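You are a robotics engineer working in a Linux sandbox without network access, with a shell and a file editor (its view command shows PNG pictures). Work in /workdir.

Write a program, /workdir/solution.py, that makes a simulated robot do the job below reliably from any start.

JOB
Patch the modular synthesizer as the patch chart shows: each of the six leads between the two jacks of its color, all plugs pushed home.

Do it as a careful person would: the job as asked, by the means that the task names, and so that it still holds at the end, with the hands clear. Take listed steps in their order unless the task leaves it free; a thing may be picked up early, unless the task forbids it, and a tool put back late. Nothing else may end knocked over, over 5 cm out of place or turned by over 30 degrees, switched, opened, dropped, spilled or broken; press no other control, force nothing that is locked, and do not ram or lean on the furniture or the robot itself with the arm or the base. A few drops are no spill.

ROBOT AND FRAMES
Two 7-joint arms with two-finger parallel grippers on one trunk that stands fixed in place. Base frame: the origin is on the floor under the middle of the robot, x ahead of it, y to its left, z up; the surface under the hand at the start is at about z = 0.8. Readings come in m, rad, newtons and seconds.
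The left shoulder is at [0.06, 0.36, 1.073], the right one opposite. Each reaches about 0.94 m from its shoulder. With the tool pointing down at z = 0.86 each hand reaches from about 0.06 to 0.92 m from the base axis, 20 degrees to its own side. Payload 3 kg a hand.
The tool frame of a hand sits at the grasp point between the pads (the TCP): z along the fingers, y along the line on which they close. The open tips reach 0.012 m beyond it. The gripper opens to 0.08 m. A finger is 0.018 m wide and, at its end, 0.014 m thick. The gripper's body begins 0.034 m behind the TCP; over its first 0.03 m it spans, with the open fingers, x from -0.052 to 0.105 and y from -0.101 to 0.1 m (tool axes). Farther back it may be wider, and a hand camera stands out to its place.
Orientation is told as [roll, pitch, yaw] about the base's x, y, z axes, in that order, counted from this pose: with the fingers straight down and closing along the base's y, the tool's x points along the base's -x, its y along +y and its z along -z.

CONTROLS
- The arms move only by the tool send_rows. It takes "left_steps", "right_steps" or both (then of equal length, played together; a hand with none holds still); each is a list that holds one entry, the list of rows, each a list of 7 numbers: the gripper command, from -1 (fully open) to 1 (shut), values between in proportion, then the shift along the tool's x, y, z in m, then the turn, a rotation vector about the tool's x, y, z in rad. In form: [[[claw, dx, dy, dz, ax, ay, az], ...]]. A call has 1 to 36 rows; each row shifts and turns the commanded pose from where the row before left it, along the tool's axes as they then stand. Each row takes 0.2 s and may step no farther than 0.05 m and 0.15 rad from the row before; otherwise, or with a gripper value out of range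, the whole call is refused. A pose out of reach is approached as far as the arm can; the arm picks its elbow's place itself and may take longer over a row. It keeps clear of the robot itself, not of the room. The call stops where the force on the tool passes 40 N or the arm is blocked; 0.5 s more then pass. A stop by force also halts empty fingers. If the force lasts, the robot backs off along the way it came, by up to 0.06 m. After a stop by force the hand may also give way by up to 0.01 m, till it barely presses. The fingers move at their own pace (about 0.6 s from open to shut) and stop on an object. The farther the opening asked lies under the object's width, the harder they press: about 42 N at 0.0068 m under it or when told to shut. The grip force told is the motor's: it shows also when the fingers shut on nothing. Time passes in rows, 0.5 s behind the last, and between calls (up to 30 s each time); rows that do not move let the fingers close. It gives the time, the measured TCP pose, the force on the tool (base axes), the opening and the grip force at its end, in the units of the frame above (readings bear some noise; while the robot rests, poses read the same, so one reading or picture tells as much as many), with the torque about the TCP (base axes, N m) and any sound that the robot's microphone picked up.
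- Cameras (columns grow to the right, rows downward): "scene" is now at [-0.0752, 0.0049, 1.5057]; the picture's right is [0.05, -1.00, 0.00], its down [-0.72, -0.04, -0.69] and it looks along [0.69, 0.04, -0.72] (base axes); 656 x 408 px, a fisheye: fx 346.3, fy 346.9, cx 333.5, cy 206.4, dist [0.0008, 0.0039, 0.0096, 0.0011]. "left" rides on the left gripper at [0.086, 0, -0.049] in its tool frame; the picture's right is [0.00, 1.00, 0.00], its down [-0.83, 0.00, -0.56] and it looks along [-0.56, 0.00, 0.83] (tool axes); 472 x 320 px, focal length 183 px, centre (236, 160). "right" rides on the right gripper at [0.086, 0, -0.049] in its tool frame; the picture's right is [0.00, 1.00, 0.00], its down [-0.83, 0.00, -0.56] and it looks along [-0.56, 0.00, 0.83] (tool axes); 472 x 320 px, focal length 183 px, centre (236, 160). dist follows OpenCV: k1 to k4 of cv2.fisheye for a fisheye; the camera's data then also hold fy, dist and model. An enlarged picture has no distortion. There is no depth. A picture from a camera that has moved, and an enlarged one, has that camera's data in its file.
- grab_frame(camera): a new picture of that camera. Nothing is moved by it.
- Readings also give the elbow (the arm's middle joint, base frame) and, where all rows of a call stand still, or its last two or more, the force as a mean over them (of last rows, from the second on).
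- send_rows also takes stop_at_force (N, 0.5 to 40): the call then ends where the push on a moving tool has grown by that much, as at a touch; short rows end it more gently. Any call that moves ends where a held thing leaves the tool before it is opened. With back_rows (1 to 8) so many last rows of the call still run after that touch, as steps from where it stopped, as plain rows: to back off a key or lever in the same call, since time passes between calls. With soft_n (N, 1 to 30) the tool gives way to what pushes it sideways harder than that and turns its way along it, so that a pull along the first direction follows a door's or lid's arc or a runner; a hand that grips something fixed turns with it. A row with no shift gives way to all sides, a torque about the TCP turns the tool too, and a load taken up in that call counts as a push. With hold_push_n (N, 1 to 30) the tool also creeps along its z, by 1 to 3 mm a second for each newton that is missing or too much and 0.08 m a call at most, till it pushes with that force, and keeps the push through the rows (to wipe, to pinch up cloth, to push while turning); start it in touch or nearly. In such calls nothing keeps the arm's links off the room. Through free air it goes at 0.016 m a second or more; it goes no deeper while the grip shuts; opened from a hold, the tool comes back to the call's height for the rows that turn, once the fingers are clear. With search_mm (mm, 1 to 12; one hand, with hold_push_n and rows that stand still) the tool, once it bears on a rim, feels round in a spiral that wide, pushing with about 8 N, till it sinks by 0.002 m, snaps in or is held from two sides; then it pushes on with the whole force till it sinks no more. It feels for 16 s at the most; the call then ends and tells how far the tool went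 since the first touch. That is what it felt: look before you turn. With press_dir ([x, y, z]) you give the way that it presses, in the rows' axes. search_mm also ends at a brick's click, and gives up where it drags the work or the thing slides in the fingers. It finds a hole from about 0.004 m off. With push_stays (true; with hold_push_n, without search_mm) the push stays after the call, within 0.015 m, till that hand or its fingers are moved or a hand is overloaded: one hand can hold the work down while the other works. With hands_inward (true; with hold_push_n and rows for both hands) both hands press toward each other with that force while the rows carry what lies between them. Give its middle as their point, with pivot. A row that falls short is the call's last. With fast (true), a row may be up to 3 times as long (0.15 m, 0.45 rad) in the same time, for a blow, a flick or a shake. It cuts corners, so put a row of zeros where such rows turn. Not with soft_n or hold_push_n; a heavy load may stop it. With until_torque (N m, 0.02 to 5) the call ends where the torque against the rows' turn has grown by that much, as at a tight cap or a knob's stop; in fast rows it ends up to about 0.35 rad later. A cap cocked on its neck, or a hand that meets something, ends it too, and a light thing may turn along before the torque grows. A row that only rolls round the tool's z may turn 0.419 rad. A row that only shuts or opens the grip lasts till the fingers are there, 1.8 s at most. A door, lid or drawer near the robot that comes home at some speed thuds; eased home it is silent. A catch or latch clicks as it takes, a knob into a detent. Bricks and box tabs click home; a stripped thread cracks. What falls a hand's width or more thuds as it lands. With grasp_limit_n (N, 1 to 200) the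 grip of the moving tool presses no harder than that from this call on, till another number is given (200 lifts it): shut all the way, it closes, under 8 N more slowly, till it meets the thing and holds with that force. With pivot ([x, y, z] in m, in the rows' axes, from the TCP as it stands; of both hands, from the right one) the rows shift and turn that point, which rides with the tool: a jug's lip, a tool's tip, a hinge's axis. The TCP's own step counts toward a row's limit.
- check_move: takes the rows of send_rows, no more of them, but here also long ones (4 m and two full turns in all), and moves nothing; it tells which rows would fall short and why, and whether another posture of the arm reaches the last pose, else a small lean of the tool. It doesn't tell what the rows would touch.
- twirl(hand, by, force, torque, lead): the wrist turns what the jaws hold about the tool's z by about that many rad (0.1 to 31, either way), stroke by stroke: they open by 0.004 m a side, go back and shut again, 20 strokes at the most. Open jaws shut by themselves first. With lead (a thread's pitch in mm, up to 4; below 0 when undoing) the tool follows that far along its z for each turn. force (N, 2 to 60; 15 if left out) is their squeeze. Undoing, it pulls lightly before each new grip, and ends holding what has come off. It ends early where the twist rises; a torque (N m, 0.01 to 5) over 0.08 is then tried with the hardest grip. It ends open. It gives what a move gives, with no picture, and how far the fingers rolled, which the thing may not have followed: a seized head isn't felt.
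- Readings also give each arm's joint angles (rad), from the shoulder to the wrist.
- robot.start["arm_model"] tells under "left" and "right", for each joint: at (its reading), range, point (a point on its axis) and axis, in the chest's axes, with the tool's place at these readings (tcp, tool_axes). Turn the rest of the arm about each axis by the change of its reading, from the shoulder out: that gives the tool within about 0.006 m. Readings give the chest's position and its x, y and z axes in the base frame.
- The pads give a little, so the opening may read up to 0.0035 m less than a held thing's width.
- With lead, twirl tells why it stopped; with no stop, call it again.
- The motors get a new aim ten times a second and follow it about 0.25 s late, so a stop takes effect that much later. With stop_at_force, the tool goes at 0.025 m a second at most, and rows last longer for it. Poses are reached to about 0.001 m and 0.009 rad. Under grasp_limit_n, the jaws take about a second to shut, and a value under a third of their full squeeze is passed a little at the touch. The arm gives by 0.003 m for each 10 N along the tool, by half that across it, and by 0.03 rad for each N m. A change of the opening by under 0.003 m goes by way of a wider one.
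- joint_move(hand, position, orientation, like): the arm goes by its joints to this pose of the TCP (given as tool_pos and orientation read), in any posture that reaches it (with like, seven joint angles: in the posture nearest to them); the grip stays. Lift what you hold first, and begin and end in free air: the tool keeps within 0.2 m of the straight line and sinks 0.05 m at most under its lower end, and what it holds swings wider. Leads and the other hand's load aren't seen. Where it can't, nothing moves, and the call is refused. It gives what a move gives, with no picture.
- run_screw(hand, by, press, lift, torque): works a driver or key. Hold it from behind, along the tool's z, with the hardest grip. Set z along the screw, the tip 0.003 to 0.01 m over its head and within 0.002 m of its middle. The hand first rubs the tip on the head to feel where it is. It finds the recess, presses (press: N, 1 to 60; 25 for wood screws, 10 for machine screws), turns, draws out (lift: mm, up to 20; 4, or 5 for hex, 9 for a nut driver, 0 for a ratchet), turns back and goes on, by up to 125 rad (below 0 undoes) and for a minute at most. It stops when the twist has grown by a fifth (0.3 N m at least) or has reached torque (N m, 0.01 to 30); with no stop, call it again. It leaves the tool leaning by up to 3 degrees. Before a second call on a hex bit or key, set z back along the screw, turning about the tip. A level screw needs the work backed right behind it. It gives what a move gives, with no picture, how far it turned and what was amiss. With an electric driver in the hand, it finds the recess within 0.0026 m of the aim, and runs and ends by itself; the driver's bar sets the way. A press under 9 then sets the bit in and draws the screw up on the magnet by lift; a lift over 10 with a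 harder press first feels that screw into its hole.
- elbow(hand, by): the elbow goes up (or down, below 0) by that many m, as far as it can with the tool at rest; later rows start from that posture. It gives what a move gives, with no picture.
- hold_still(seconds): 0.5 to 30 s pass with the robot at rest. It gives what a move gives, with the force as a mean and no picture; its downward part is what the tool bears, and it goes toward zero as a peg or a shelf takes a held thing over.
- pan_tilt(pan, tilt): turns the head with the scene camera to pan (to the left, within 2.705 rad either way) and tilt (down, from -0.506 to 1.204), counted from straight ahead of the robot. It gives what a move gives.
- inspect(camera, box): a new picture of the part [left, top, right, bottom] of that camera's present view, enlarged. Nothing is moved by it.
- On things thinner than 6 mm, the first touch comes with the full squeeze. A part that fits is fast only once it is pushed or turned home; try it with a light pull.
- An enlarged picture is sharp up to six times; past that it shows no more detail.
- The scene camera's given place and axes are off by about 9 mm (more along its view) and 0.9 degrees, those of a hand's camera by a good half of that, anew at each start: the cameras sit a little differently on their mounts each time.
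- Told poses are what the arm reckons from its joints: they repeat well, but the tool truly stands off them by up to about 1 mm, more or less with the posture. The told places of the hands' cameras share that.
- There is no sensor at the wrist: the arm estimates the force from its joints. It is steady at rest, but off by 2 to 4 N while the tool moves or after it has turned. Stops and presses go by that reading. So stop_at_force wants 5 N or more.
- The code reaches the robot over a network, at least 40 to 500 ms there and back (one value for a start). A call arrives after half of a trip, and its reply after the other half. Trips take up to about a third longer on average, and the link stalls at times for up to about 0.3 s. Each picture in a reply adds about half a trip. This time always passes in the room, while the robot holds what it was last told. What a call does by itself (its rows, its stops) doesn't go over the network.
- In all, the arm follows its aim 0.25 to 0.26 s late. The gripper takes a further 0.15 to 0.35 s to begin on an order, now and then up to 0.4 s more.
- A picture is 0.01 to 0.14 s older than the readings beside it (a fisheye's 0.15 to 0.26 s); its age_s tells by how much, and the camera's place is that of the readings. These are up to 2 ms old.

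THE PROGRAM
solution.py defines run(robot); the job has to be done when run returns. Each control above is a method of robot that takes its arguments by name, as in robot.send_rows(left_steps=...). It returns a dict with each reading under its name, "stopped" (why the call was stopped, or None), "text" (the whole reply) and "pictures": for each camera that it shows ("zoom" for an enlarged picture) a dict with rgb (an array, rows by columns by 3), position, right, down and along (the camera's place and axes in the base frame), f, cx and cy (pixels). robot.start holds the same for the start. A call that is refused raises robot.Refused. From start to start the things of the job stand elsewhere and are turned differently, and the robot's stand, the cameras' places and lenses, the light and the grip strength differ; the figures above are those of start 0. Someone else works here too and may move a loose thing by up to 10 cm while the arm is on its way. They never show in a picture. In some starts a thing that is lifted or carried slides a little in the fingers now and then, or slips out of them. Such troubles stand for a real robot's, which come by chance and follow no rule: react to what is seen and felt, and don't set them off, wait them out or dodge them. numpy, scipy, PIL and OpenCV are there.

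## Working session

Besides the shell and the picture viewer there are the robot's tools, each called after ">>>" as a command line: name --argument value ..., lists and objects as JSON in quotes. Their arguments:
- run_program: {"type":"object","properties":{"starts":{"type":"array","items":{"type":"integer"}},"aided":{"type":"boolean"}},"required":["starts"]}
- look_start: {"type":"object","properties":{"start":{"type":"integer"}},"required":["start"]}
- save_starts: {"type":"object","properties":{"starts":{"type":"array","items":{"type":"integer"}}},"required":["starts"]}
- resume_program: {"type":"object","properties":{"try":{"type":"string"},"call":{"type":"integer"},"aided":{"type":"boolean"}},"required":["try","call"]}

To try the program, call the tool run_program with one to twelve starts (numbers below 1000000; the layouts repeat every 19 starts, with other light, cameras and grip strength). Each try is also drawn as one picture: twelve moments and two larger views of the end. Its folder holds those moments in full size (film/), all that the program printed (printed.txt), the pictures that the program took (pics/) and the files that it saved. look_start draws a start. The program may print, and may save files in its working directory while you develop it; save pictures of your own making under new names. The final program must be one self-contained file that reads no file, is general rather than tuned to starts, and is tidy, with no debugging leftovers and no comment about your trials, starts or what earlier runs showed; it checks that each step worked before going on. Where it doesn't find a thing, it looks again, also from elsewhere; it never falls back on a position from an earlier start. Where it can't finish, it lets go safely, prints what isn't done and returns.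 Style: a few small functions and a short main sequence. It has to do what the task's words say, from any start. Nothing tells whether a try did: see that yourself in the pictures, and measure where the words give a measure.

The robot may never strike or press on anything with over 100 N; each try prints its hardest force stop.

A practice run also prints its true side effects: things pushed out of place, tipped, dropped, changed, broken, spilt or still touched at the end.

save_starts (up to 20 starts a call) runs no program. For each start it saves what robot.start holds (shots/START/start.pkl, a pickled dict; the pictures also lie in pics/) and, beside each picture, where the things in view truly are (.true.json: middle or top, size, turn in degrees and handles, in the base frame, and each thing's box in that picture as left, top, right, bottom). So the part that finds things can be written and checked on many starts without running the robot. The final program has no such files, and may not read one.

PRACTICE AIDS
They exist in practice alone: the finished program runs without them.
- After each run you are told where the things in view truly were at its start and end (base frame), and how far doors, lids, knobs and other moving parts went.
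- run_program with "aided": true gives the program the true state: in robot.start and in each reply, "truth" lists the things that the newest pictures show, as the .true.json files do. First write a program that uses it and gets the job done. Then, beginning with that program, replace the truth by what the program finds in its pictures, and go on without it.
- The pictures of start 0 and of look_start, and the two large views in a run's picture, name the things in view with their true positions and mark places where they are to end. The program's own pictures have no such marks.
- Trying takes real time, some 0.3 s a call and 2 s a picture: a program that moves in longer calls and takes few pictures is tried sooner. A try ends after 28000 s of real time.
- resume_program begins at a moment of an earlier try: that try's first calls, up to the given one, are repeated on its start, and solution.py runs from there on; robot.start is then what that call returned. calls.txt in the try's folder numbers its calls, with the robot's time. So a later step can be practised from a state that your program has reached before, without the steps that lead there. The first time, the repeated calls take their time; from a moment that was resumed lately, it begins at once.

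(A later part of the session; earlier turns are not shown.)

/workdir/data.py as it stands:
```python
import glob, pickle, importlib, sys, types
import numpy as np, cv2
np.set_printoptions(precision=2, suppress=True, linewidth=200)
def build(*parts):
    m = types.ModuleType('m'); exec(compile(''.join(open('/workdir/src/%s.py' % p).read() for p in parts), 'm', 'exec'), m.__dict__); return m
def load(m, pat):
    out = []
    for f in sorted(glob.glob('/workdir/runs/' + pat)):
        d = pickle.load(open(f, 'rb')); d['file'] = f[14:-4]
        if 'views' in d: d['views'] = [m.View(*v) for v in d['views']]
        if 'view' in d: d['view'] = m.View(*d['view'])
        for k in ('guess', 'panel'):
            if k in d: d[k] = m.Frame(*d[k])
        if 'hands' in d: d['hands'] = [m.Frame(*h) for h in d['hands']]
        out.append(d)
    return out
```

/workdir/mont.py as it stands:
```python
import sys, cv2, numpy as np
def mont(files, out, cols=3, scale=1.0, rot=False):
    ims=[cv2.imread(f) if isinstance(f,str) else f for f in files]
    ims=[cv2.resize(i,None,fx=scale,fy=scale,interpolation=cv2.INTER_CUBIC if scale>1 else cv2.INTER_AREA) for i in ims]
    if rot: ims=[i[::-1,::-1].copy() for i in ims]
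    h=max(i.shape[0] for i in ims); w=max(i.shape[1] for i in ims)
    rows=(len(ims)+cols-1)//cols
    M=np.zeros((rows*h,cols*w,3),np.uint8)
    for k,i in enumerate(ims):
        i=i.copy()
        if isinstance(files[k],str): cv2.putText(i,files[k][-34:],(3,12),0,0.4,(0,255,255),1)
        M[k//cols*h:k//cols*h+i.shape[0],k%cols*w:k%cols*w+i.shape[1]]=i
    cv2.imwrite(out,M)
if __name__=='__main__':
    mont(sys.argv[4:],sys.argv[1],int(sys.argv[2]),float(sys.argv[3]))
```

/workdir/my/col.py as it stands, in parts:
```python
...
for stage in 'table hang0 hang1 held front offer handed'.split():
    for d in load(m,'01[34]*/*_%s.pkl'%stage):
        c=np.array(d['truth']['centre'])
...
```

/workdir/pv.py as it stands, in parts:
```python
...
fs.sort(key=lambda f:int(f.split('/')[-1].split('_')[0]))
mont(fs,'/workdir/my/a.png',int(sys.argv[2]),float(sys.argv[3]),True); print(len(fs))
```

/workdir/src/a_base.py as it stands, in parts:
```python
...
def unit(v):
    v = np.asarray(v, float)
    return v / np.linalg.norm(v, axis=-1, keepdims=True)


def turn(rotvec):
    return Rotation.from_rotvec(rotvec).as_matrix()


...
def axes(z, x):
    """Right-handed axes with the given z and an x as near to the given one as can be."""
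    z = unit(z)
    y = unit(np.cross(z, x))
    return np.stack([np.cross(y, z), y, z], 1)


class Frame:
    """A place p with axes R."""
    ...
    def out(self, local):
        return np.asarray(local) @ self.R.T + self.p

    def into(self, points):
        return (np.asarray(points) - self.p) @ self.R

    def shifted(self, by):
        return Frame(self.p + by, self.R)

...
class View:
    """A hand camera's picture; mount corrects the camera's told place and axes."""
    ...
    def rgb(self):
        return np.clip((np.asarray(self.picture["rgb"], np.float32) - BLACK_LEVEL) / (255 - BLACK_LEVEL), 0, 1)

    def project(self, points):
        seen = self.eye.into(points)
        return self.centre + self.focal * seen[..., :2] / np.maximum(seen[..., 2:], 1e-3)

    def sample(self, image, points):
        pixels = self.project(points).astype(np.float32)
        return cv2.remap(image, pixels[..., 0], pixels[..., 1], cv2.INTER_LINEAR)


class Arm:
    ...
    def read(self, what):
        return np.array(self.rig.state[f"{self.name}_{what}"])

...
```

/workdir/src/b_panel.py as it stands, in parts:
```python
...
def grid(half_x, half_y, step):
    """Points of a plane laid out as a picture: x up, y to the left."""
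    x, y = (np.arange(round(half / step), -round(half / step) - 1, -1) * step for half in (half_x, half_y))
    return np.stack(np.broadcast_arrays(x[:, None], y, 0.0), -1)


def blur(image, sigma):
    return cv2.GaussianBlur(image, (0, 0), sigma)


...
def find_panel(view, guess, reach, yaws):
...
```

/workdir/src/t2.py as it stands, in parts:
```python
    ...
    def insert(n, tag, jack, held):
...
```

```bash
cd /workdir && cat > src/b_plug.py <<'E'
# Hue, its tolerance (both in degrees) and the saturation that a lead has at least.
COLORS = {"red": (2, 7, 0.72), "orange": (16, 6, 0.8), "yellow": (48, 9, 0.72),
          "green": (122, 22, 0.48), "blue": (215, 16, 0.5), "purple": (283, 20, 0.48)}
# A plug's frame lies on its axis with z toward the pin; these are places along that axis.
PIN_TIP, BODY_FRONT, BODY_REAR, SLEEVE_END = 0.0245, 0.0105, -0.0155, -0.0245
BODY_RADIUS, PIN_RADIUS = 0.006, 0.00175


def tint(rgb, color):
    """How much each pixel is of this color, from 0 to 1."""
    middle, tolerance, least = COLORS[color]
    hue, saturation, value = cv2.split(cv2.cvtColor(blur(rgb, 0.7), cv2.COLOR_RGB2HSV))
    off = abs((hue - middle + 180) % 360 - 180)
    return np.clip(2 - off / tolerance, 0, 1) * np.clip(1 + (saturation - least) / 0.25, 0, 1) * np.clip(value / 0.03 - 1, 0, 1)


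def outline(sides, rims, margins):
    """Pairs of points just inside and just outside a round thing's outline, as weights of outline_axes."""
    edge = [([along, sign * radius, 0, 0], [0, sign, 0, 0]) for along, radius in sides for sign in (-1, 1)]
    for along, radius, angles in rims:
        edge += [([along, radius * np.cos(a), radius * np.sin(a), 0], [0, np.cos(a), 0, np.sin(a)]) for a in np.radians(angles)]
    points, normals = np.array(edge).transpose(1, 0, 2)
    return np.array([np.concatenate([points + sign * margin * normals for margin in margins]) for sign in (-1, 1)])


BODY_OUTLINE = outline([(along, BODY_RADIUS) for along in np.linspace(-0.014, 0.009, 9)] + [(-0.018, 0.0037), (-0.023, 0.0029)],
                       [(BODY_FRONT, BODY_RADIUS, range(30, 151, 20)), (BODY_REAR, BODY_RADIUS, (-35, -145))], (0.0004, 0.001, 0.003))
PIN_OUTLINE = outline([(along, PIN_RADIUS) for along in np.linspace(0.014, 0.022, 5)], [], (0.0004,))


def outline_axes(eye, centres, pins):
    """For each plug: its axis, the way across it, the way to its front rim's far edge, and its axis as the eye sees it."""
    sight = unit(centres - eye)
    across = unit(np.cross(pins, sight))
    forward = np.cross(sight, across)
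    rim = np.cross(across, pins)
    rim *= np.sign((rim * forward).sum(1, keepdims=True))
    return np.stack([pins, across, rim, forward], 1)


def outline_scores(view, layers, centres, pins):
    """How well plugs at these places explain a picture's layers: the tint, then the three channels."""
    basis = outline_axes(view.eye.p, centres, pins)
    inside, outside = (view.sample(layers[0], centres[:, None] + points @ basis) for points in BODY_OUTLINE)
    metal, beside = (view.sample(layers[1], centres[:, None] + points @ basis) for points in PIN_OUTLINE)
    return (inside - outside).mean(1) + 0.15 * np.tanh(np.linalg.norm(metal - beside, axis=2) / 0.15).mean(1)


def fit_plug(views, color, guess, spread):
    """The plug's frame that fits the views best, and its score in each view.

    spread says how far it may be from the guess: along its x, y and z, and leaning toward its x and y."""
    layers = [(tint(view.rgb, color), np.sqrt(blur(view.rgb, 1.0))) for view in views]
    random = np.random.default_rng(0)
    tries = random.normal(size=(3000, 5))
    for _ in range(14):
        offsets = tries * spread
        centres, pins = guess.out(offsets[:, :3]), unit(offsets[:, 3:] @ guess.R.T[:2] + guess.z)
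        scores = np.array([outline_scores(view, layer, centres, pins) for view, layer in zip(views, layers)])
        order = np.argsort(0.004 * (tries ** 2).sum(1) - scores.sum(0))
        best = tries[order[:40]]
        tries = np.r_[best, np.repeat(best, 10, 0) + random.normal(size=(400, 5)) * best.std(0) * 0.5]
    return Frame(centres[order[0]], axes(pins[order[0]], guess.x)), scores[:, order[0]]


E
cat >> data.py <<'E'
def draw(m, v, plug, text='', size=0.075, px=220):
    im = (np.sqrt(v.rgb[..., ::-1]) * 255).astype(np.uint8).copy()
    s = px / (size * v.focal / v.eye.into(plug.p)[2]); c = v.project(plug.p)
    M = np.array([[-s, 0, px * 0.36 + s * c[0]], [0, -s, px / 2 + s * c[1]]]); im = cv2.warpAffine(im, M, (int(px * 0.72), px))
    B = m.outline_axes(v.eye.p, plug.p[None], plug.z[None])[0]
    for O in (m.BODY_OUTLINE, m.PIN_OUTLINE):
        for p in v.project(plug.p + O.mean(0) @ B) @ M[:, :2].T + M[:, 2]:
            if 0 <= p[0] < im.shape[1] - 1 and 0 <= p[1] < px - 1: im[int(p[1] + .5), int(p[0] + .5)] = (255, 255, 0)
    for i, t in enumerate(text.split('\n')): cv2.putText(im, t, (2, 10 + 11 * i), 0, 0.35, (0, 255, 255), 1)
    return im
E
cat > my/fit1.py <<'E'
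import sys,time; sys.path.insert(0,'/workdir')
from data import *
from mont import mont
m=build('a_base','b_panel','b_plug')
rng=np.random.default_rng(1)
SP={'table':[0.0003,0.005,0.005,0.003,0.1],'hang0':[0.015,0.015,0.015,0.06,0.06],'hang1':[0.003,0.003,0.003,0.05,0.05],'offer':[0.003,0.002,0.004,0.06,0.03],'seated':[0.001,0.001,0.002,0.02,0.02]}
ims=[]
for stage in sys.argv[1:]:
    E=[];S=[];t0=time.time();A=[]
    for d in load(m,'01[34]*/*_%s.pkl'%stage):
        c=np.array(d['truth']['centre']); g=d['guess']
        if np.linalg.norm(c-g.p)>0.02: continue
        sp=np.array(SP.get(stage,[0.004,0.001,0.004,0.08,0.02]))
        g2=g.shifted(g.R@(rng.normal(size=3)*sp[:3]*0.7))
        p,s=m.fit_plug(d['views'],d['colour'],g2,sp)
        e=(p.p-c)@g.R*1000; E.append(e); S.append(s); tl=np.degrees(np.arccos(-p.z[2])); A.append(tl-d['truth']['tilt'])
        if np.linalg.norm(e[:2])>2.2 or abs(e[2])>3 or s.sum()<0.25*len(s) or abs(A[-1])>3:
            print('  ',d['file'],e,s,tl.round(1),d['truth']['tilt']); ims+=[draw(m,v,p,d['file'].replace('/','\n')) for v in d['views']]
    E=np.array(E); print(stage,len(E),'mean',E.mean(0),'std',E.std(0),'tilt',np.mean(A).round(1),np.std(A).round(1),'score',np.percentile(S,[0,20,50],axis=0).T.ravel(),'t',round((time.time()-t0)/len(E),2))
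if ims: mont(ims[:48],'/workdir/my/a.png',12)
E
python3 my/fit1.py table hang0 hang1 held before front seated offer handed back
```

```text
   013_start0/0154_purple_table [-0.44 -0.24 -3.03] [0.83] 90.0 90
   013_start6/0173_purple_table [ 0.33  1.31 -4.03] [0.73] 90.0 90
   014_start6/0055_purple_table [-0.31  0.81 -3.45] [0.75] 90.0 90
table 25 mean [-0.07  0.17 -1.16] std [0.29 0.49 1.63] tilt -0.0 0.0 score [0.73 0.76 0.8 ] t 0.13
   013_start0/0411_yellow_hang0 [ 1.02  4.   -5.18] [0.59 0.95] 4.2 3
   013_start2/0410_yellow_hang0 [ 1.05  5.36 -5.  ] [0.59 0.88] 4.0 4
   014_start0/0062_purple_hang0 [ 0.69 -2.12 -1.11] [0.74 0.83] 3.6 3
hang0 21 mean [ 0.41  0.61 -1.16] std [0.49 1.6  1.55] tilt 0.3 0.6 score [0.59 0.76 0.82 0.74 0.83 0.9 ] t 0.24
   013_start6/0440_yellow_hang1 [-6.36 -3.58 -3.18] [0.23 0.4 ] 5.3 52
   014_start6/0358_yellow_hang1 [-0.09 -2.64 -4.7 ] [0.25 0.28] 4.4 47
hang1 25 mean [ 0.11 -0.03 -0.94] std [1.4  1.24 1.26] tilt -3.5 12.2 score [0.23 0.78 0.82 0.28 0.85 0.96] t 0.22
held 23 mean [ 0.43  0.15 -0.53] std [0.35 0.79 0.88] tilt -0.1 0.7 score [0.26 0.56 0.63 0.21 0.34 0.47] t 0.26
before 9 mean [ 0.5   0.02 -0.31] std [0.47 0.85 0.85] tilt -0.4 0.6 score [0.45 0.54 0.61 0.65 0.66 0.67] t 0.25
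   014_start6/0278_green_front [ 2.33 -0.85  0.48] [0.43 0.18] 2.6 3
front 23 mean [ 0.77  0.26 -0.31] std [0.57 0.82 0.76] tilt -0.6 0.6 score [0.37 0.5  0.59 0.18 0.53 0.59] t 0.27
   014_start6/0193_orange_seated [ 0.62 -2.23  0.68] [0.86 0.87] 0.5 1
seated 16 mean [0.73 0.4  0.2 ] std [0.38 0.99 0.44] tilt -0.3 0.5 score [0.8  0.86 0.91 0.47 0.74 0.81] t 0.28
   013_start0/0113_orange_offer [-0.74  0.67 -8.02] [0.7  0.37] 29.7 31
   013_start0/0279_green_offer [-0.09  0.97 -6.51] [0.64 0.33] 27.1 31
   013_start0/0446_yellow_offer [-0.1   0.04 -7.13] [0.74 0.38] 28.4 31
   013_start2/0113_orange_offer [0.77 0.76 2.24] [0.26 0.6 ] 40.1 44
   013_start2/0362_red_offer [ 0.78  2.14 -5.43] [0.69 0.29] 29.6 31
   013_start2/0445_yellow_offer [ 1.13  1.76 -7.33] [0.67 0.43] 30.4 32
   013_start6/0216_purple_offer [-0.27  2.37 -7.83] [0.67 0.41] 29.7 31
   013_start6/0386_red_offer [-0.51  1.27 -7.13] [0.62 0.4 ] 29.9 32
   014_start0/0199_orange_offer [-0.55  1.79 -8.17] [0.71 0.38] 25.3 32
   014_start0/0296_green_offer [-0.26 -0.17 -5.47] [0.75 0.31] 30.1 30
   014_start6/0103_purple_offer [-0.71  1.28 -7.13] [0.65 0.37] 30.0 31
   014_start6/0199_orange_offer [-0.59  3.23 -6.08] [0.74 0.4 ] 29.3 29
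   014_start6/0296_green_offer [-0.85  1.42 -5.78] [0.64 0.39] 29.4 31
offer 22 mean [-0.12  1.   -3.62] std [0.57 1.01 3.65] tilt -1.4 1.7 score [0.26 0.58 0.66 0.29 0.35 0.38] t 0.22
   014_start0/0306_green_handed [ 1.19  1.9  -1.42] [0.57 0.6 ] 1.7 2
handed 21 mean [ 0.29  0.04 -0.06] std [0.51 0.85 0.9 ] tilt -0.4 0.6 score [0.51 0.67 0.77 0.44 0.5  0.53] t 0.25
   013_start0/0297_green_back [-6.64  0.95 -3.46] [0.24 0.24] 5.3 1
back 21 mean [ 0.22  0.12 -0.53] std [1.61 0.76 0.89] tilt 0.5 1.1 score [0.23 0.56 0.75 0.24 0.35 0.48] t 0.22
```

View /workdir/my/a.png

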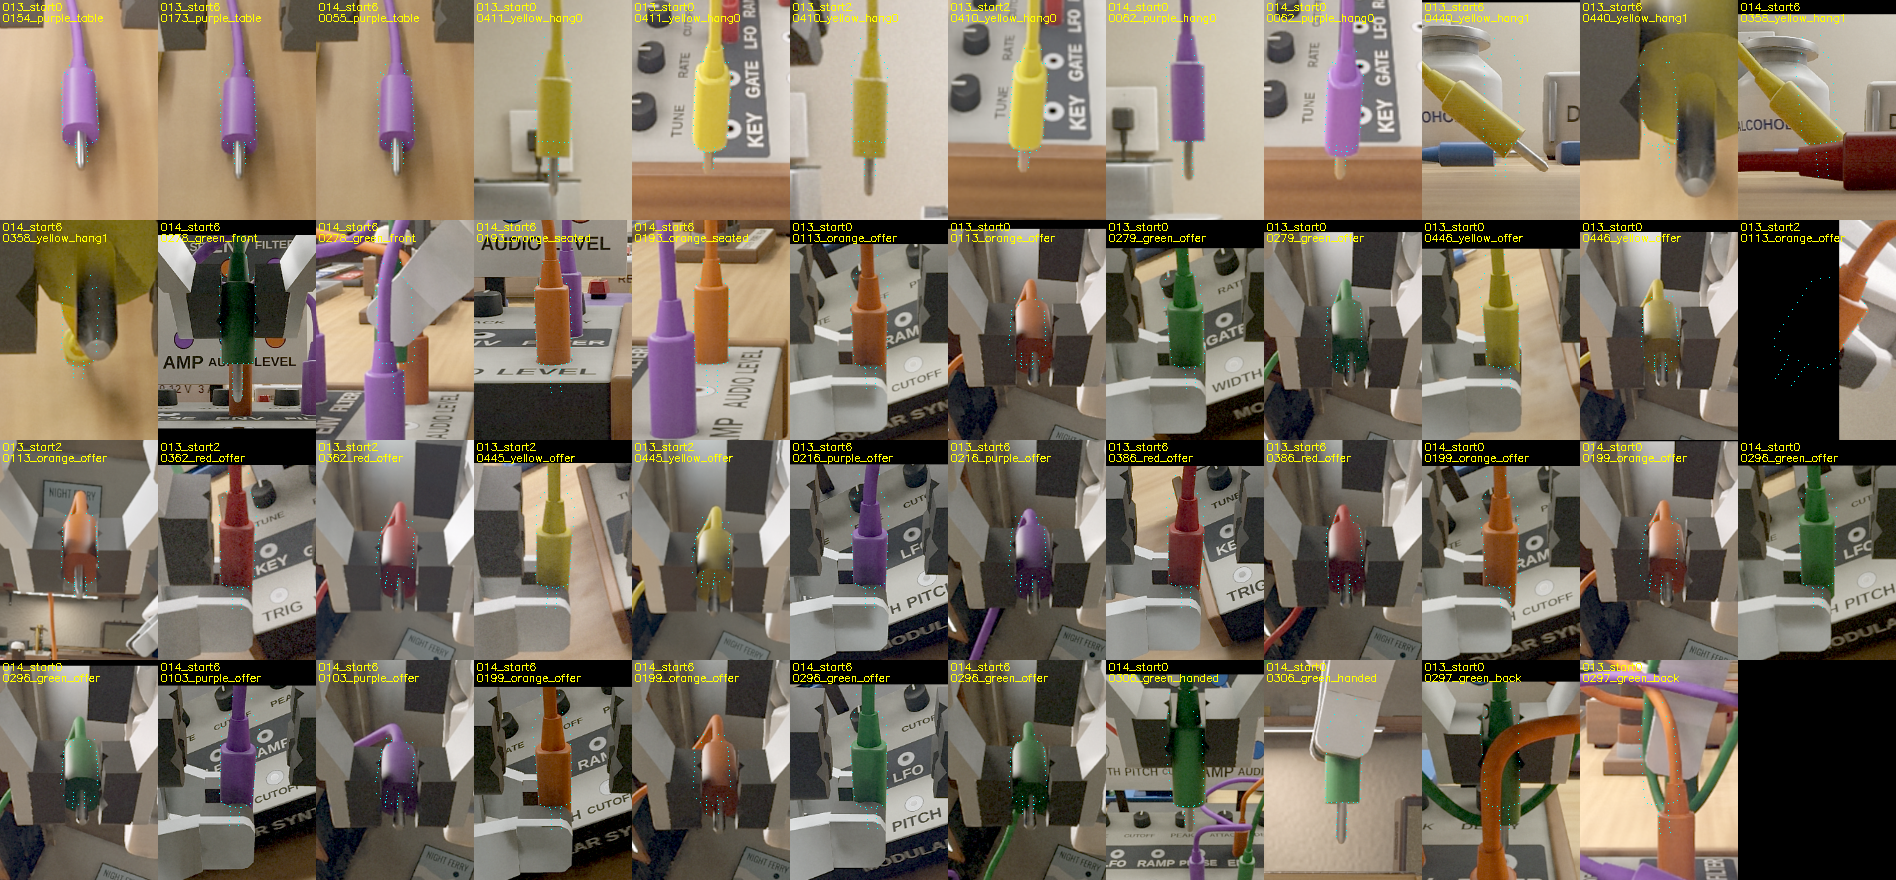

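```bash
cd /workdir && python3 - <<'E'
s=open('src/b_plug.py').read()
a=s.index('BODY_OUTLINE = outline'); b=s.index('PIN_OUTLINE = ')
s=s[:a]+'''SIDES = [(along, BODY_RADIUS) for along in np.linspace(-0.0145, 0.0095, 9)] + [(-0.0175, 0.0038), (-0.02, 0.0034), (-0.023, 0.0029)]
FRONT_RIM, REAR_RIM = (BODY_FRONT, BODY_RADIUS, (30, 40, 50, 60, 120, 130, 140, 150)), (BODY_REAR, BODY_RADIUS, (-25, -40, -140, -155))
WHOLE_OUTLINE = outline(SIDES, [FRONT_RIM, REAR_RIM], (0.0004, 0.001, 0.003))
REAR_OUTLINE = outline([side for side in SIDES if side[0] < -0.003], [REAR_RIM], (0.0004, 0.001, 0.002))
'''+s[b:]
s=s.replace("def outline_scores(view, layers, centres, pins):","def outline_scores(view, layers, body, centres, pins):").replace("for points in BODY_OUTLINE)","for points in body)")
s=s.replace("def fit_plug(views, color, guess, spread):","def fit_plug(views, color, guess, spread, body=WHOLE_OUTLINE):").replace("outline_scores(view, layer, centres","outline_scores(view, layer, body, centres")
s=s.replace("""        best = tries[order[:40]]
        tries = np.r_[best, np.repeat(best, 10, 0) + random.normal(size=(400, 5)) * best.std(0) * 0.5]
""","""        best = tries[order[:25]]
        tries = np.r_[best, np.repeat(best, 20, 0) + random.normal(size=(500, 5)) * 10 ** random.uniform(-2, 0, (500, 5))]
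""")
s+='''def plug_pattern(yaw):
    """Weights that respond to a plug seen from above: its body and cable in color, and none around them."""
    along, across, _ = np.moveaxis(grid(0.04, 0.04, 0.001) @ turn(Z * yaw), -1, 0)
    body = (abs(across) < 0.005) & (along > BODY_REAR) & (along < BODY_FRONT)
    cable = (abs(across) < 0.002) & (along > -0.03) & (along < BODY_REAR)
    beside = (abs(abs(across) - 0.011) < 0.004) & (abs(along + 0.005) < 0.02)
    ahead = (abs(across) < 0.005) & (along > 0.013) & (along < 0.027)
    return sum(weight * part / part.sum() for weight, part in ((0.8, body), (0.2, cable), (-1.0, beside), (-0.6, ahead)))


def lying_plugs(view, color, area, reach):
    """The two likeliest plugs of this color that lie in the area's plane, within reach of its middle."""
    points = area.out(grid(reach, reach, 0.001))
    image = view.sample(tint(view.rgb, color), points)
    yaws = np.radians(np.arange(0, 360, 10))
    fits = np.array([cv2.filter2D(image, -1, plug_pattern(yaw)) for yaw in yaws])
    plugs = []
    while len(plugs) < 2 and fits.max() > 0.45:
        k, row, column = np.unravel_index(fits.argmax(), fits.shape)
        plugs.append(Frame(points[row, column], axes(area.R @ turn(Z * yaws[k]) @ X, Z)))
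        plugs[-1].score = fits.max()#DBG
        fits[:, np.linalg.norm(points - plugs[-1].p, axis=-1) < 0.025] = 0
    lying_plugs.next = fits.max()#DBG
    return plugs


'''
open('src/b_plug.py','w').write(s)
s=open('my/fit1.py').read().replace("g2,sp)","g2,sp,m.REAR_OUTLINE if stage=='offer' else m.WHOLE_OUTLINE)"); open('my/fit1.py','w').write(s)
E
sed -i 's/m.BODY_OUTLINE/m.WHOLE_OUTLINE/' data.py
python3 my/fit1.py table hang0 hang1 before offer handed | cut -c1-180
cat > my/over.py <<'E'
import sys,time; sys.path.insert(0,'/workdir')
from data import *
from mont import mont
m=build('a_base','b_panel','b_plug')
D=load(m,'013*/*orange_over.pkl')
for f in sorted(glob.glob('/workdir/runs/00[78]*/l_over2.pkl')):
    d=pickle.load(open(f,'rb')); D.append(dict(file=f[14:],view=m.View(d['pictures']['zoom'],np.zeros(6)),truth=d.get('truth',[])))
for d in D:
    print(d['file'],end=' '); t0=time.time()
    for c in m.COLORS:
        P=m.lying_plugs(d['view'],c,m.Frame([0.68,0.1,0.806],np.eye(3)),0.3)
        T=np.array([t['centre'] for t in d['truth'] if t['name']==c+' plug']).reshape(-1,3)
        print(c[0],*['%.2f(%s,%d)'%(p.score,'%d'%(np.linalg.norm(T-p.p,axis=1).min()*1000) if len(T) else '%.2f'%p.p[0],round(np.degrees(np.arctan2(p.z[1],p.z[0])))) for p in P],'%.2f'%m.lying_plugs.next,end=' | ')
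    print()
print(time.time()-t0)
mont([d['view'].picture['rgb'][...,::-1] for d in D[:8]]+[d['view'].picture['rgb'][...,::-1] for d in load(m,'013*/*chart.pkl')],'/workdir/my/a.png',4,1,True)
E
python3 my/over.py
```

```text
   013_start0/0237_green_table [-0.22 -0.09 -3.05] [0.82] 90.0 90
   014_start0/0443_red_table [-0.06  0.25 -3.05] [0.9] 90.0 90
table 25 mean [-0.03  0.15 -0.87] std [0.3  0.46 1.46] tilt -0.0 0.0 score [0.77 0.81 0.84] t 0.17
   013_start0/0411_yellow_hang0 [ 1.03  4.05 -4.9 ] [0.59 0.92] 4.4 3
   013_start2/0410_yellow_hang0 [ 0.83  4.53 -3.9 ] [0.62 0.85] 7.2 4
hang0 21 mean [ 0.42  0.55 -1.19] std [0.48 1.48 1.34] tilt 0.4 0.9 score [0.59 0.73 0.8  0.7  0.83 0.9 ] t 0.34
   013_start6/0440_yellow_hang1 [-6.36 -3.18 -3.11] [0.23 0.39] 4.6 52
   014_start6/0358_yellow_hang1 [-6.97 -2.4  -4.95] [0.24 0.31] 5.5 47
hang1 25 mean [-0.19 -0.02 -0.88] std [1.95 1.14 1.3 ] tilt -3.5 12.1 score [0.23 0.78 0.8  0.31 0.84 0.96] t 0.32
before 9 mean [ 0.47 -0.03 -0.25] std [0.49 0.84 0.85] tilt -0.6 0.6 score [0.5  0.55 0.61 0.6  0.65 0.67] t 0.27
   013_start0/0113_orange_offer [-0.66 -2.91 -0.94] [0.9  0.47] 32.2 31
   013_start2/0113_orange_offer [1.56 0.94 4.19] [0.51 0.44] 42.3 44
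   013_start2/0196_purple_offer [0.24 1.9  0.24] [0.89 0.58] 26.2 31
   013_start2/0279_green_offer [0.82 2.42 0.64] [0.86 0.45] 27.9 31
   013_start2/0362_red_offer [1.43 1.68 1.19] [0.84 0.34] 30.7 31
   014_start0/0199_orange_offer [-1.06 -2.57 -1.34] [0.93 0.44] 30.4 32
offer 22 mean [-0.14  0.32  0.55] std [0.76 1.27 1.11] tilt -0.8 1.5 score [0.51 0.89 0.93 0.33 0.43 0.45] t 0.19
handed 21 mean [ 0.28  0.02 -0.19] std [0.43 0.74 0.92] tilt -0.3 0.5 score [0.48 0.62 0.74 0.41 0.51 0.54] t 0.28
013_start0/0050_orange_over r 0.87(4,-90) 0.86(1,90) 0.62 | o 0.93(0,90) 0.86(5,-90) 0.77 | y 0.86(2,80) 0.83(2,-90) 0.67 | g 0.86(0,90) 0.82(3,-90) 0.58 | b 0.88(0.81,90) 0.79(0.82,-90) 0.62 | p 0.90(1,90) 0.81(4,-90) 0.58 | 
013_start2/0050_orange_over r 0.91(2,90) 0.82(2,-90) 0.60 | o 0.92(2,90) 0.85(1,-90) 0.69 | y 0.83(3,-90) 0.83(3,90) 0.81 | g 0.87(2,90) 0.86(2,-90) 0.58 | b 0.90(0.75,90) 0.79(0.74,-90) 0.77 | p 0.93(2,90) 0.88(1,-90) 0.62 | 
013_start6/0050_orange_over r 0.92(0,90) 0.85(1,-90) 0.62 | o 0.94(0,90) 0.69(2,-100) 0.61 | y 0.84(1,-90) 0.80(47,-90) 0.79 | g 0.85(1,90) 0.79(10,90) 0.54 | b 0.87(0.85,90) 0.55(0.85,-90) 0.48 | p 0.86(0,90) 0.79(1,-90) 0.53 | 
007_start0/l_over2.pkl r 0.90(3,90) 0.85(5,-90) 0.64 | o 0.94(3,90) 0.88(6,-90) 0.65 | y 0.92(192,120) 0.91(3,90) 0.87 | g 0.89(3,90) 0.87(6,-90) 0.62 | b 0.95(0.81,90) 0.85(0.82,-90) 0.74 | p 0.95(4,90) 0.88(5,-90) 0.65 | 
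007_start13/l_over2.pkl r 0.76(2,90) 0.74(6,-90) 0.49 | o 0.85(7,-90) 0.83(57,90) 0.83 | y 0.62(220,-10) 0.58(135,80) 0.53 | g 0.92(8,-90) 0.90(4,90) 0.62 | b 0.84(0.73,90) 0.69(0.74,-90) 0.57 | p 0.80(1,90) 0.71(6,-90) 0.50 | 
007_start15/l_over2.pkl r 0.95(1,90) 0.94(3,-90) 0.62 | o 0.91(3,-90) 0.88(2,90) 0.64 | y 0.83(2,-90) 0.80(2,90) 0.57 | g 0.93(2,90) 0.91(3,-90) 0.58 | b 0.95(0.76,90) 0.83(0.76,-90) 0.66 | p 0.90(2,90) 0.79(3,-90) 0.57 | 
007_start17/l_over2.pkl r 0.93(7,-80) 0.88(0,90) 0.70 | o 0.95(2,90) 0.65(259,30) 0.65 | y 0.89(5,-90) 0.74(2,80) 0.72 | g 0.93(6,-90) 0.87(2,90) 0.65 | b 0.88(0.83,90) 0.83(0.83,-90) 0.73 | p 0.93(2,90) 0.89(7,-90) 0.65 | 
007_start2/l_over2.pkl r 0.89(2,90) 0.78(6,-90) 0.70 | o 0.87(5,-90) 0.87(5,90) 0.60 | y 0.94(2,90) 0.84(135,120) 0.84 | g 0.88(6,-90) 0.56(31,100) 0.53 | b 0.88(0.74,-90) 0.86(0.75,90) 0.84 | p 0.95(2,90) 0.91(5,-90) 0.66 | 
007_start6/l_over2.pkl r 0.93(9,-90) 0.93(6,90) 0.76 | o 0.93(6,90) 0.74(20,100) 0.73 | y 0.88(10,-90) 0.88(4,80) 0.65 | g 0.89(5,90) 0.69(14,100) 0.53 | b 0.93(0.85,90) 0.63(0.86,90) 0.56 | p 0.94(7,90) 0.90(9,-90) 0.63 | 
008_start0/l_over2.pkl r 0.91(4,90) 0.88(7,-90) 0.64 | o 0.94(3,90) 0.90(7,-90) 0.68 | y 0.91(4,90) 0.87(7,-90) 0.65 | g 0.91(3,90) 0.88(7,-90) 0.63 | b 0.97(0.81,90) 0.87(0.82,-90) 0.71 | p 0.97(4,90) 0.88(6,-90) 0.67 | 
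008_start13/l_over2.pkl r 0.78(1,90) 0.77(6,-90) 0.51 | o 0.92(6,-90) 0.88(0,90) 0.73 | y 0.85(6,-90) 0.65(2,90) 0.52 | g 0.90(6,-90) 0.88(2,90) 0.57 | b 0.82(0.73,90) 0.76(0.74,-90) 0.76 | p 0.75(1,90) 0.65(6,-90) 0.49 | 
008_start2/l_over2.pkl r 0.92(2,90) 0.80(7,-90) 0.63 | o 0.93(2,90) 0.86(7,-90) 0.64 | y 0.91(3,90) 0.83(9,-90) 0.73 | g 0.89(2,90) 0.85(6,-90) 0.59 | b 0.93(0.74,-90) 0.89(0.82,-10) 0.65 | p 0.96(3,90) 0.89(7,-90) 0.66 | 
008_start35/l_over2.pkl r 0.94(9,90) 0.93(4,-90) 0.65 | o 0.94(4,-90) 0.90(19,90) 0.64 | y 0.94(8,90) 0.92(6,-90) 0.63 | g 0.91(4,-90) 0.61(267,120) 0.57 | b 0.92(0.82,-90) 0.80(0.83,-90) 0.75 | p 0.91(5,-90) 0.88(12,90) 0.59 | 
008_start6/l_over2.pkl r 0.88(7,-90) 0.59(23,100) 0.42 | o 0.71(17,100) 0.58(47,90) 0.52 | y 0.90(7,-90) 0.84(28,90) 0.65 | g 0.75(9,100) 0.39 | b 0.89(0.85,-90) 0.55(0.85,100) 0.52 | p 0.87(6,-90) 0.57(23,100) 0.44 | 
5.922026634216309
```

View /workdir/my/a.png

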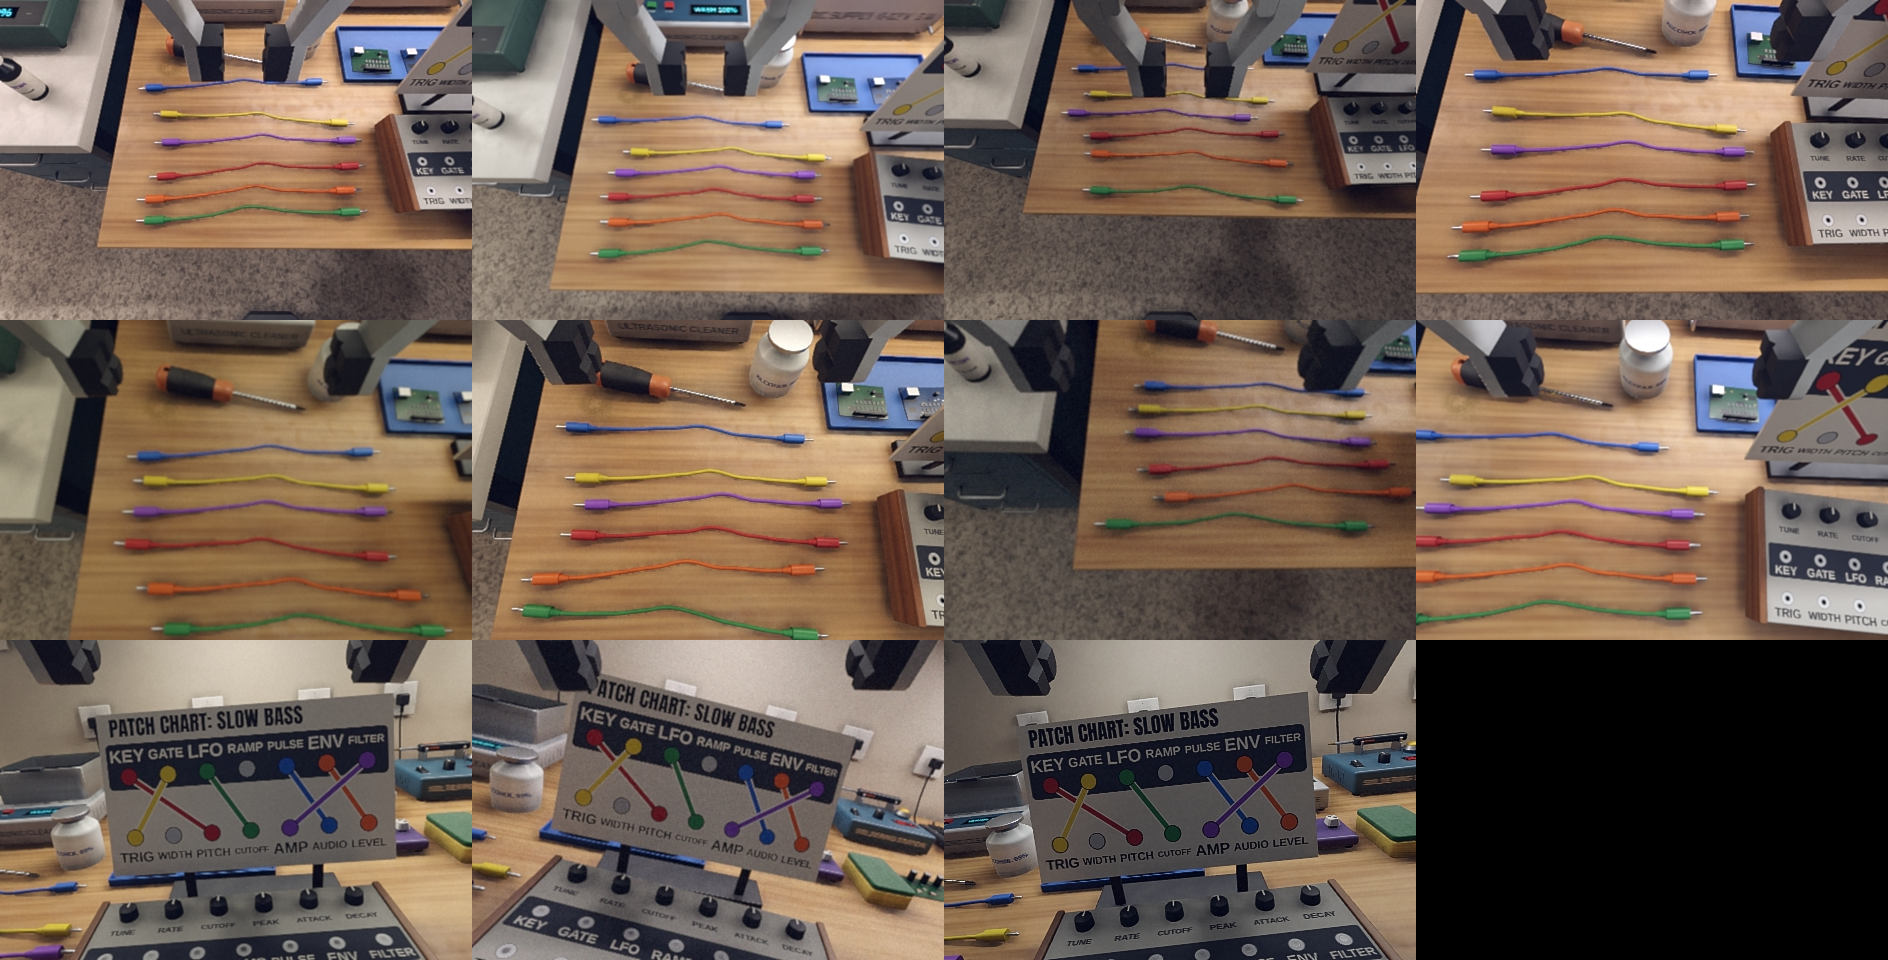

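```bash
cd /workdir && cat > my/wb.py <<'E'
import sys,time; sys.path.insert(0,'/workdir')
from data import *
m=build('a_base','b_panel','b_plug')
def hsv(c): return cv2.cvtColor(np.float32(c)[None,None],cv2.COLOR_RGB2HSV)[0,0]
for r in sorted(glob.glob('/workdir/runs/00[78]*')):
    out=[]
    for f in ('r_0','l_1'):
        try: d=pickle.load(open(r+'/'+f+'.pkl','rb'))
        except: 
            if f!='r_0': continue
            d=pickle.load(open(r+'/r_over.pkl','rb'))
        v=m.View(list(d['pictures'].values())[0],np.zeros(6))
        import io,contextlib
        with contextlib.redirect_stdout(io.StringIO()): p=m.find_panel(v,m.Frame([0.65,-0.25,0.84],np.eye(3)),0.2,np.radians(np.arange(-8,9,2)))
        g=np.median(v.sample(v.rgb,p.out(m.grid(0.01,0.12,0.002)-m.X*0.015)).reshape(-1,3),0)
        w=np.median(v.sample(v.rgb,p.out(m.grid(0.03,0.02,0.002)+[0,0.18,-0.04])).reshape(-1,3),0)
        out.append('grey %s %.2f wood %s -> %s'%(g/g.mean(),g.mean(),hsv(w),hsv(w/g*g.mean())))
    print(r[14:],*out)
E
python3 my/wb.py
```

```text
007_start0 grey [1.06 1.03 0.91] 0.56 wood [30.32  0.62  0.48] -> [29.12  0.56  0.45]
007_start13 grey [1.06 1.03 0.91] 0.58 wood [32.88  0.62  0.5 ] -> [31.62  0.56  0.47]
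007_start15 grey [1.06 1.03 0.91] 0.58 wood [33.73  0.64  0.52] -> [33.11  0.58  0.49]
007_start17 grey [1.05 1.02 0.93] 0.68 wood [30.34  0.6   0.36] -> [29.78  0.55  0.34]
007_start2 grey [1.04 1.   0.96] 0.70 wood [29.15  0.6   0.51] -> [30.06  0.57  0.49]
007_start6 grey [1.03 1.02 0.94] 0.53 wood [31.47  0.62  0.31] -> [30.49  0.58  0.3 ]
008_start0 grey [1.06 1.03 0.91] 0.54 wood [28.42  0.7   0.27] -> [27.7   0.65  0.26] grey [1.06 1.   0.94] 0.67 wood [0. 0. 0.] -> [0. 0. 0.]
008_start13 grey [nan nan nan] 0.00 wood [0. 0. 0.] -> [nan nan nan] grey [nan nan nan] 0.00 wood [0. 0. 0.] -> [nan nan nan]
008_start2 grey [nan nan nan] 0.00 wood [0. 0. 0.] -> [nan nan nan] grey [1.02 1.01 0.97] 0.75 wood [0. 0. 0.] -> [0. 0. 0.]
008_start35 grey [1.12 1.03 0.85] 0.39 wood [29.42  0.7   0.37] -> [29.83  0.61  0.33] grey [nan nan nan] 0.00 wood [0. 0. 0.] -> [nan nan nan]
008_start6 grey [nan nan nan] 0.00 wood [0. 0. 0.] -> [nan nan nan] grey [nan nan nan] 0.00 wood [0. 0. 0.] -> [nan nan nan]/workdir/my/wb.py:17: RuntimeWarning: invalid value encountered in divide
  out.append('grey %s %.2f wood %s -> %s'%(g/g.mean(),g.mean(),hsv(w),hsv(w/g*g.mean())))
```

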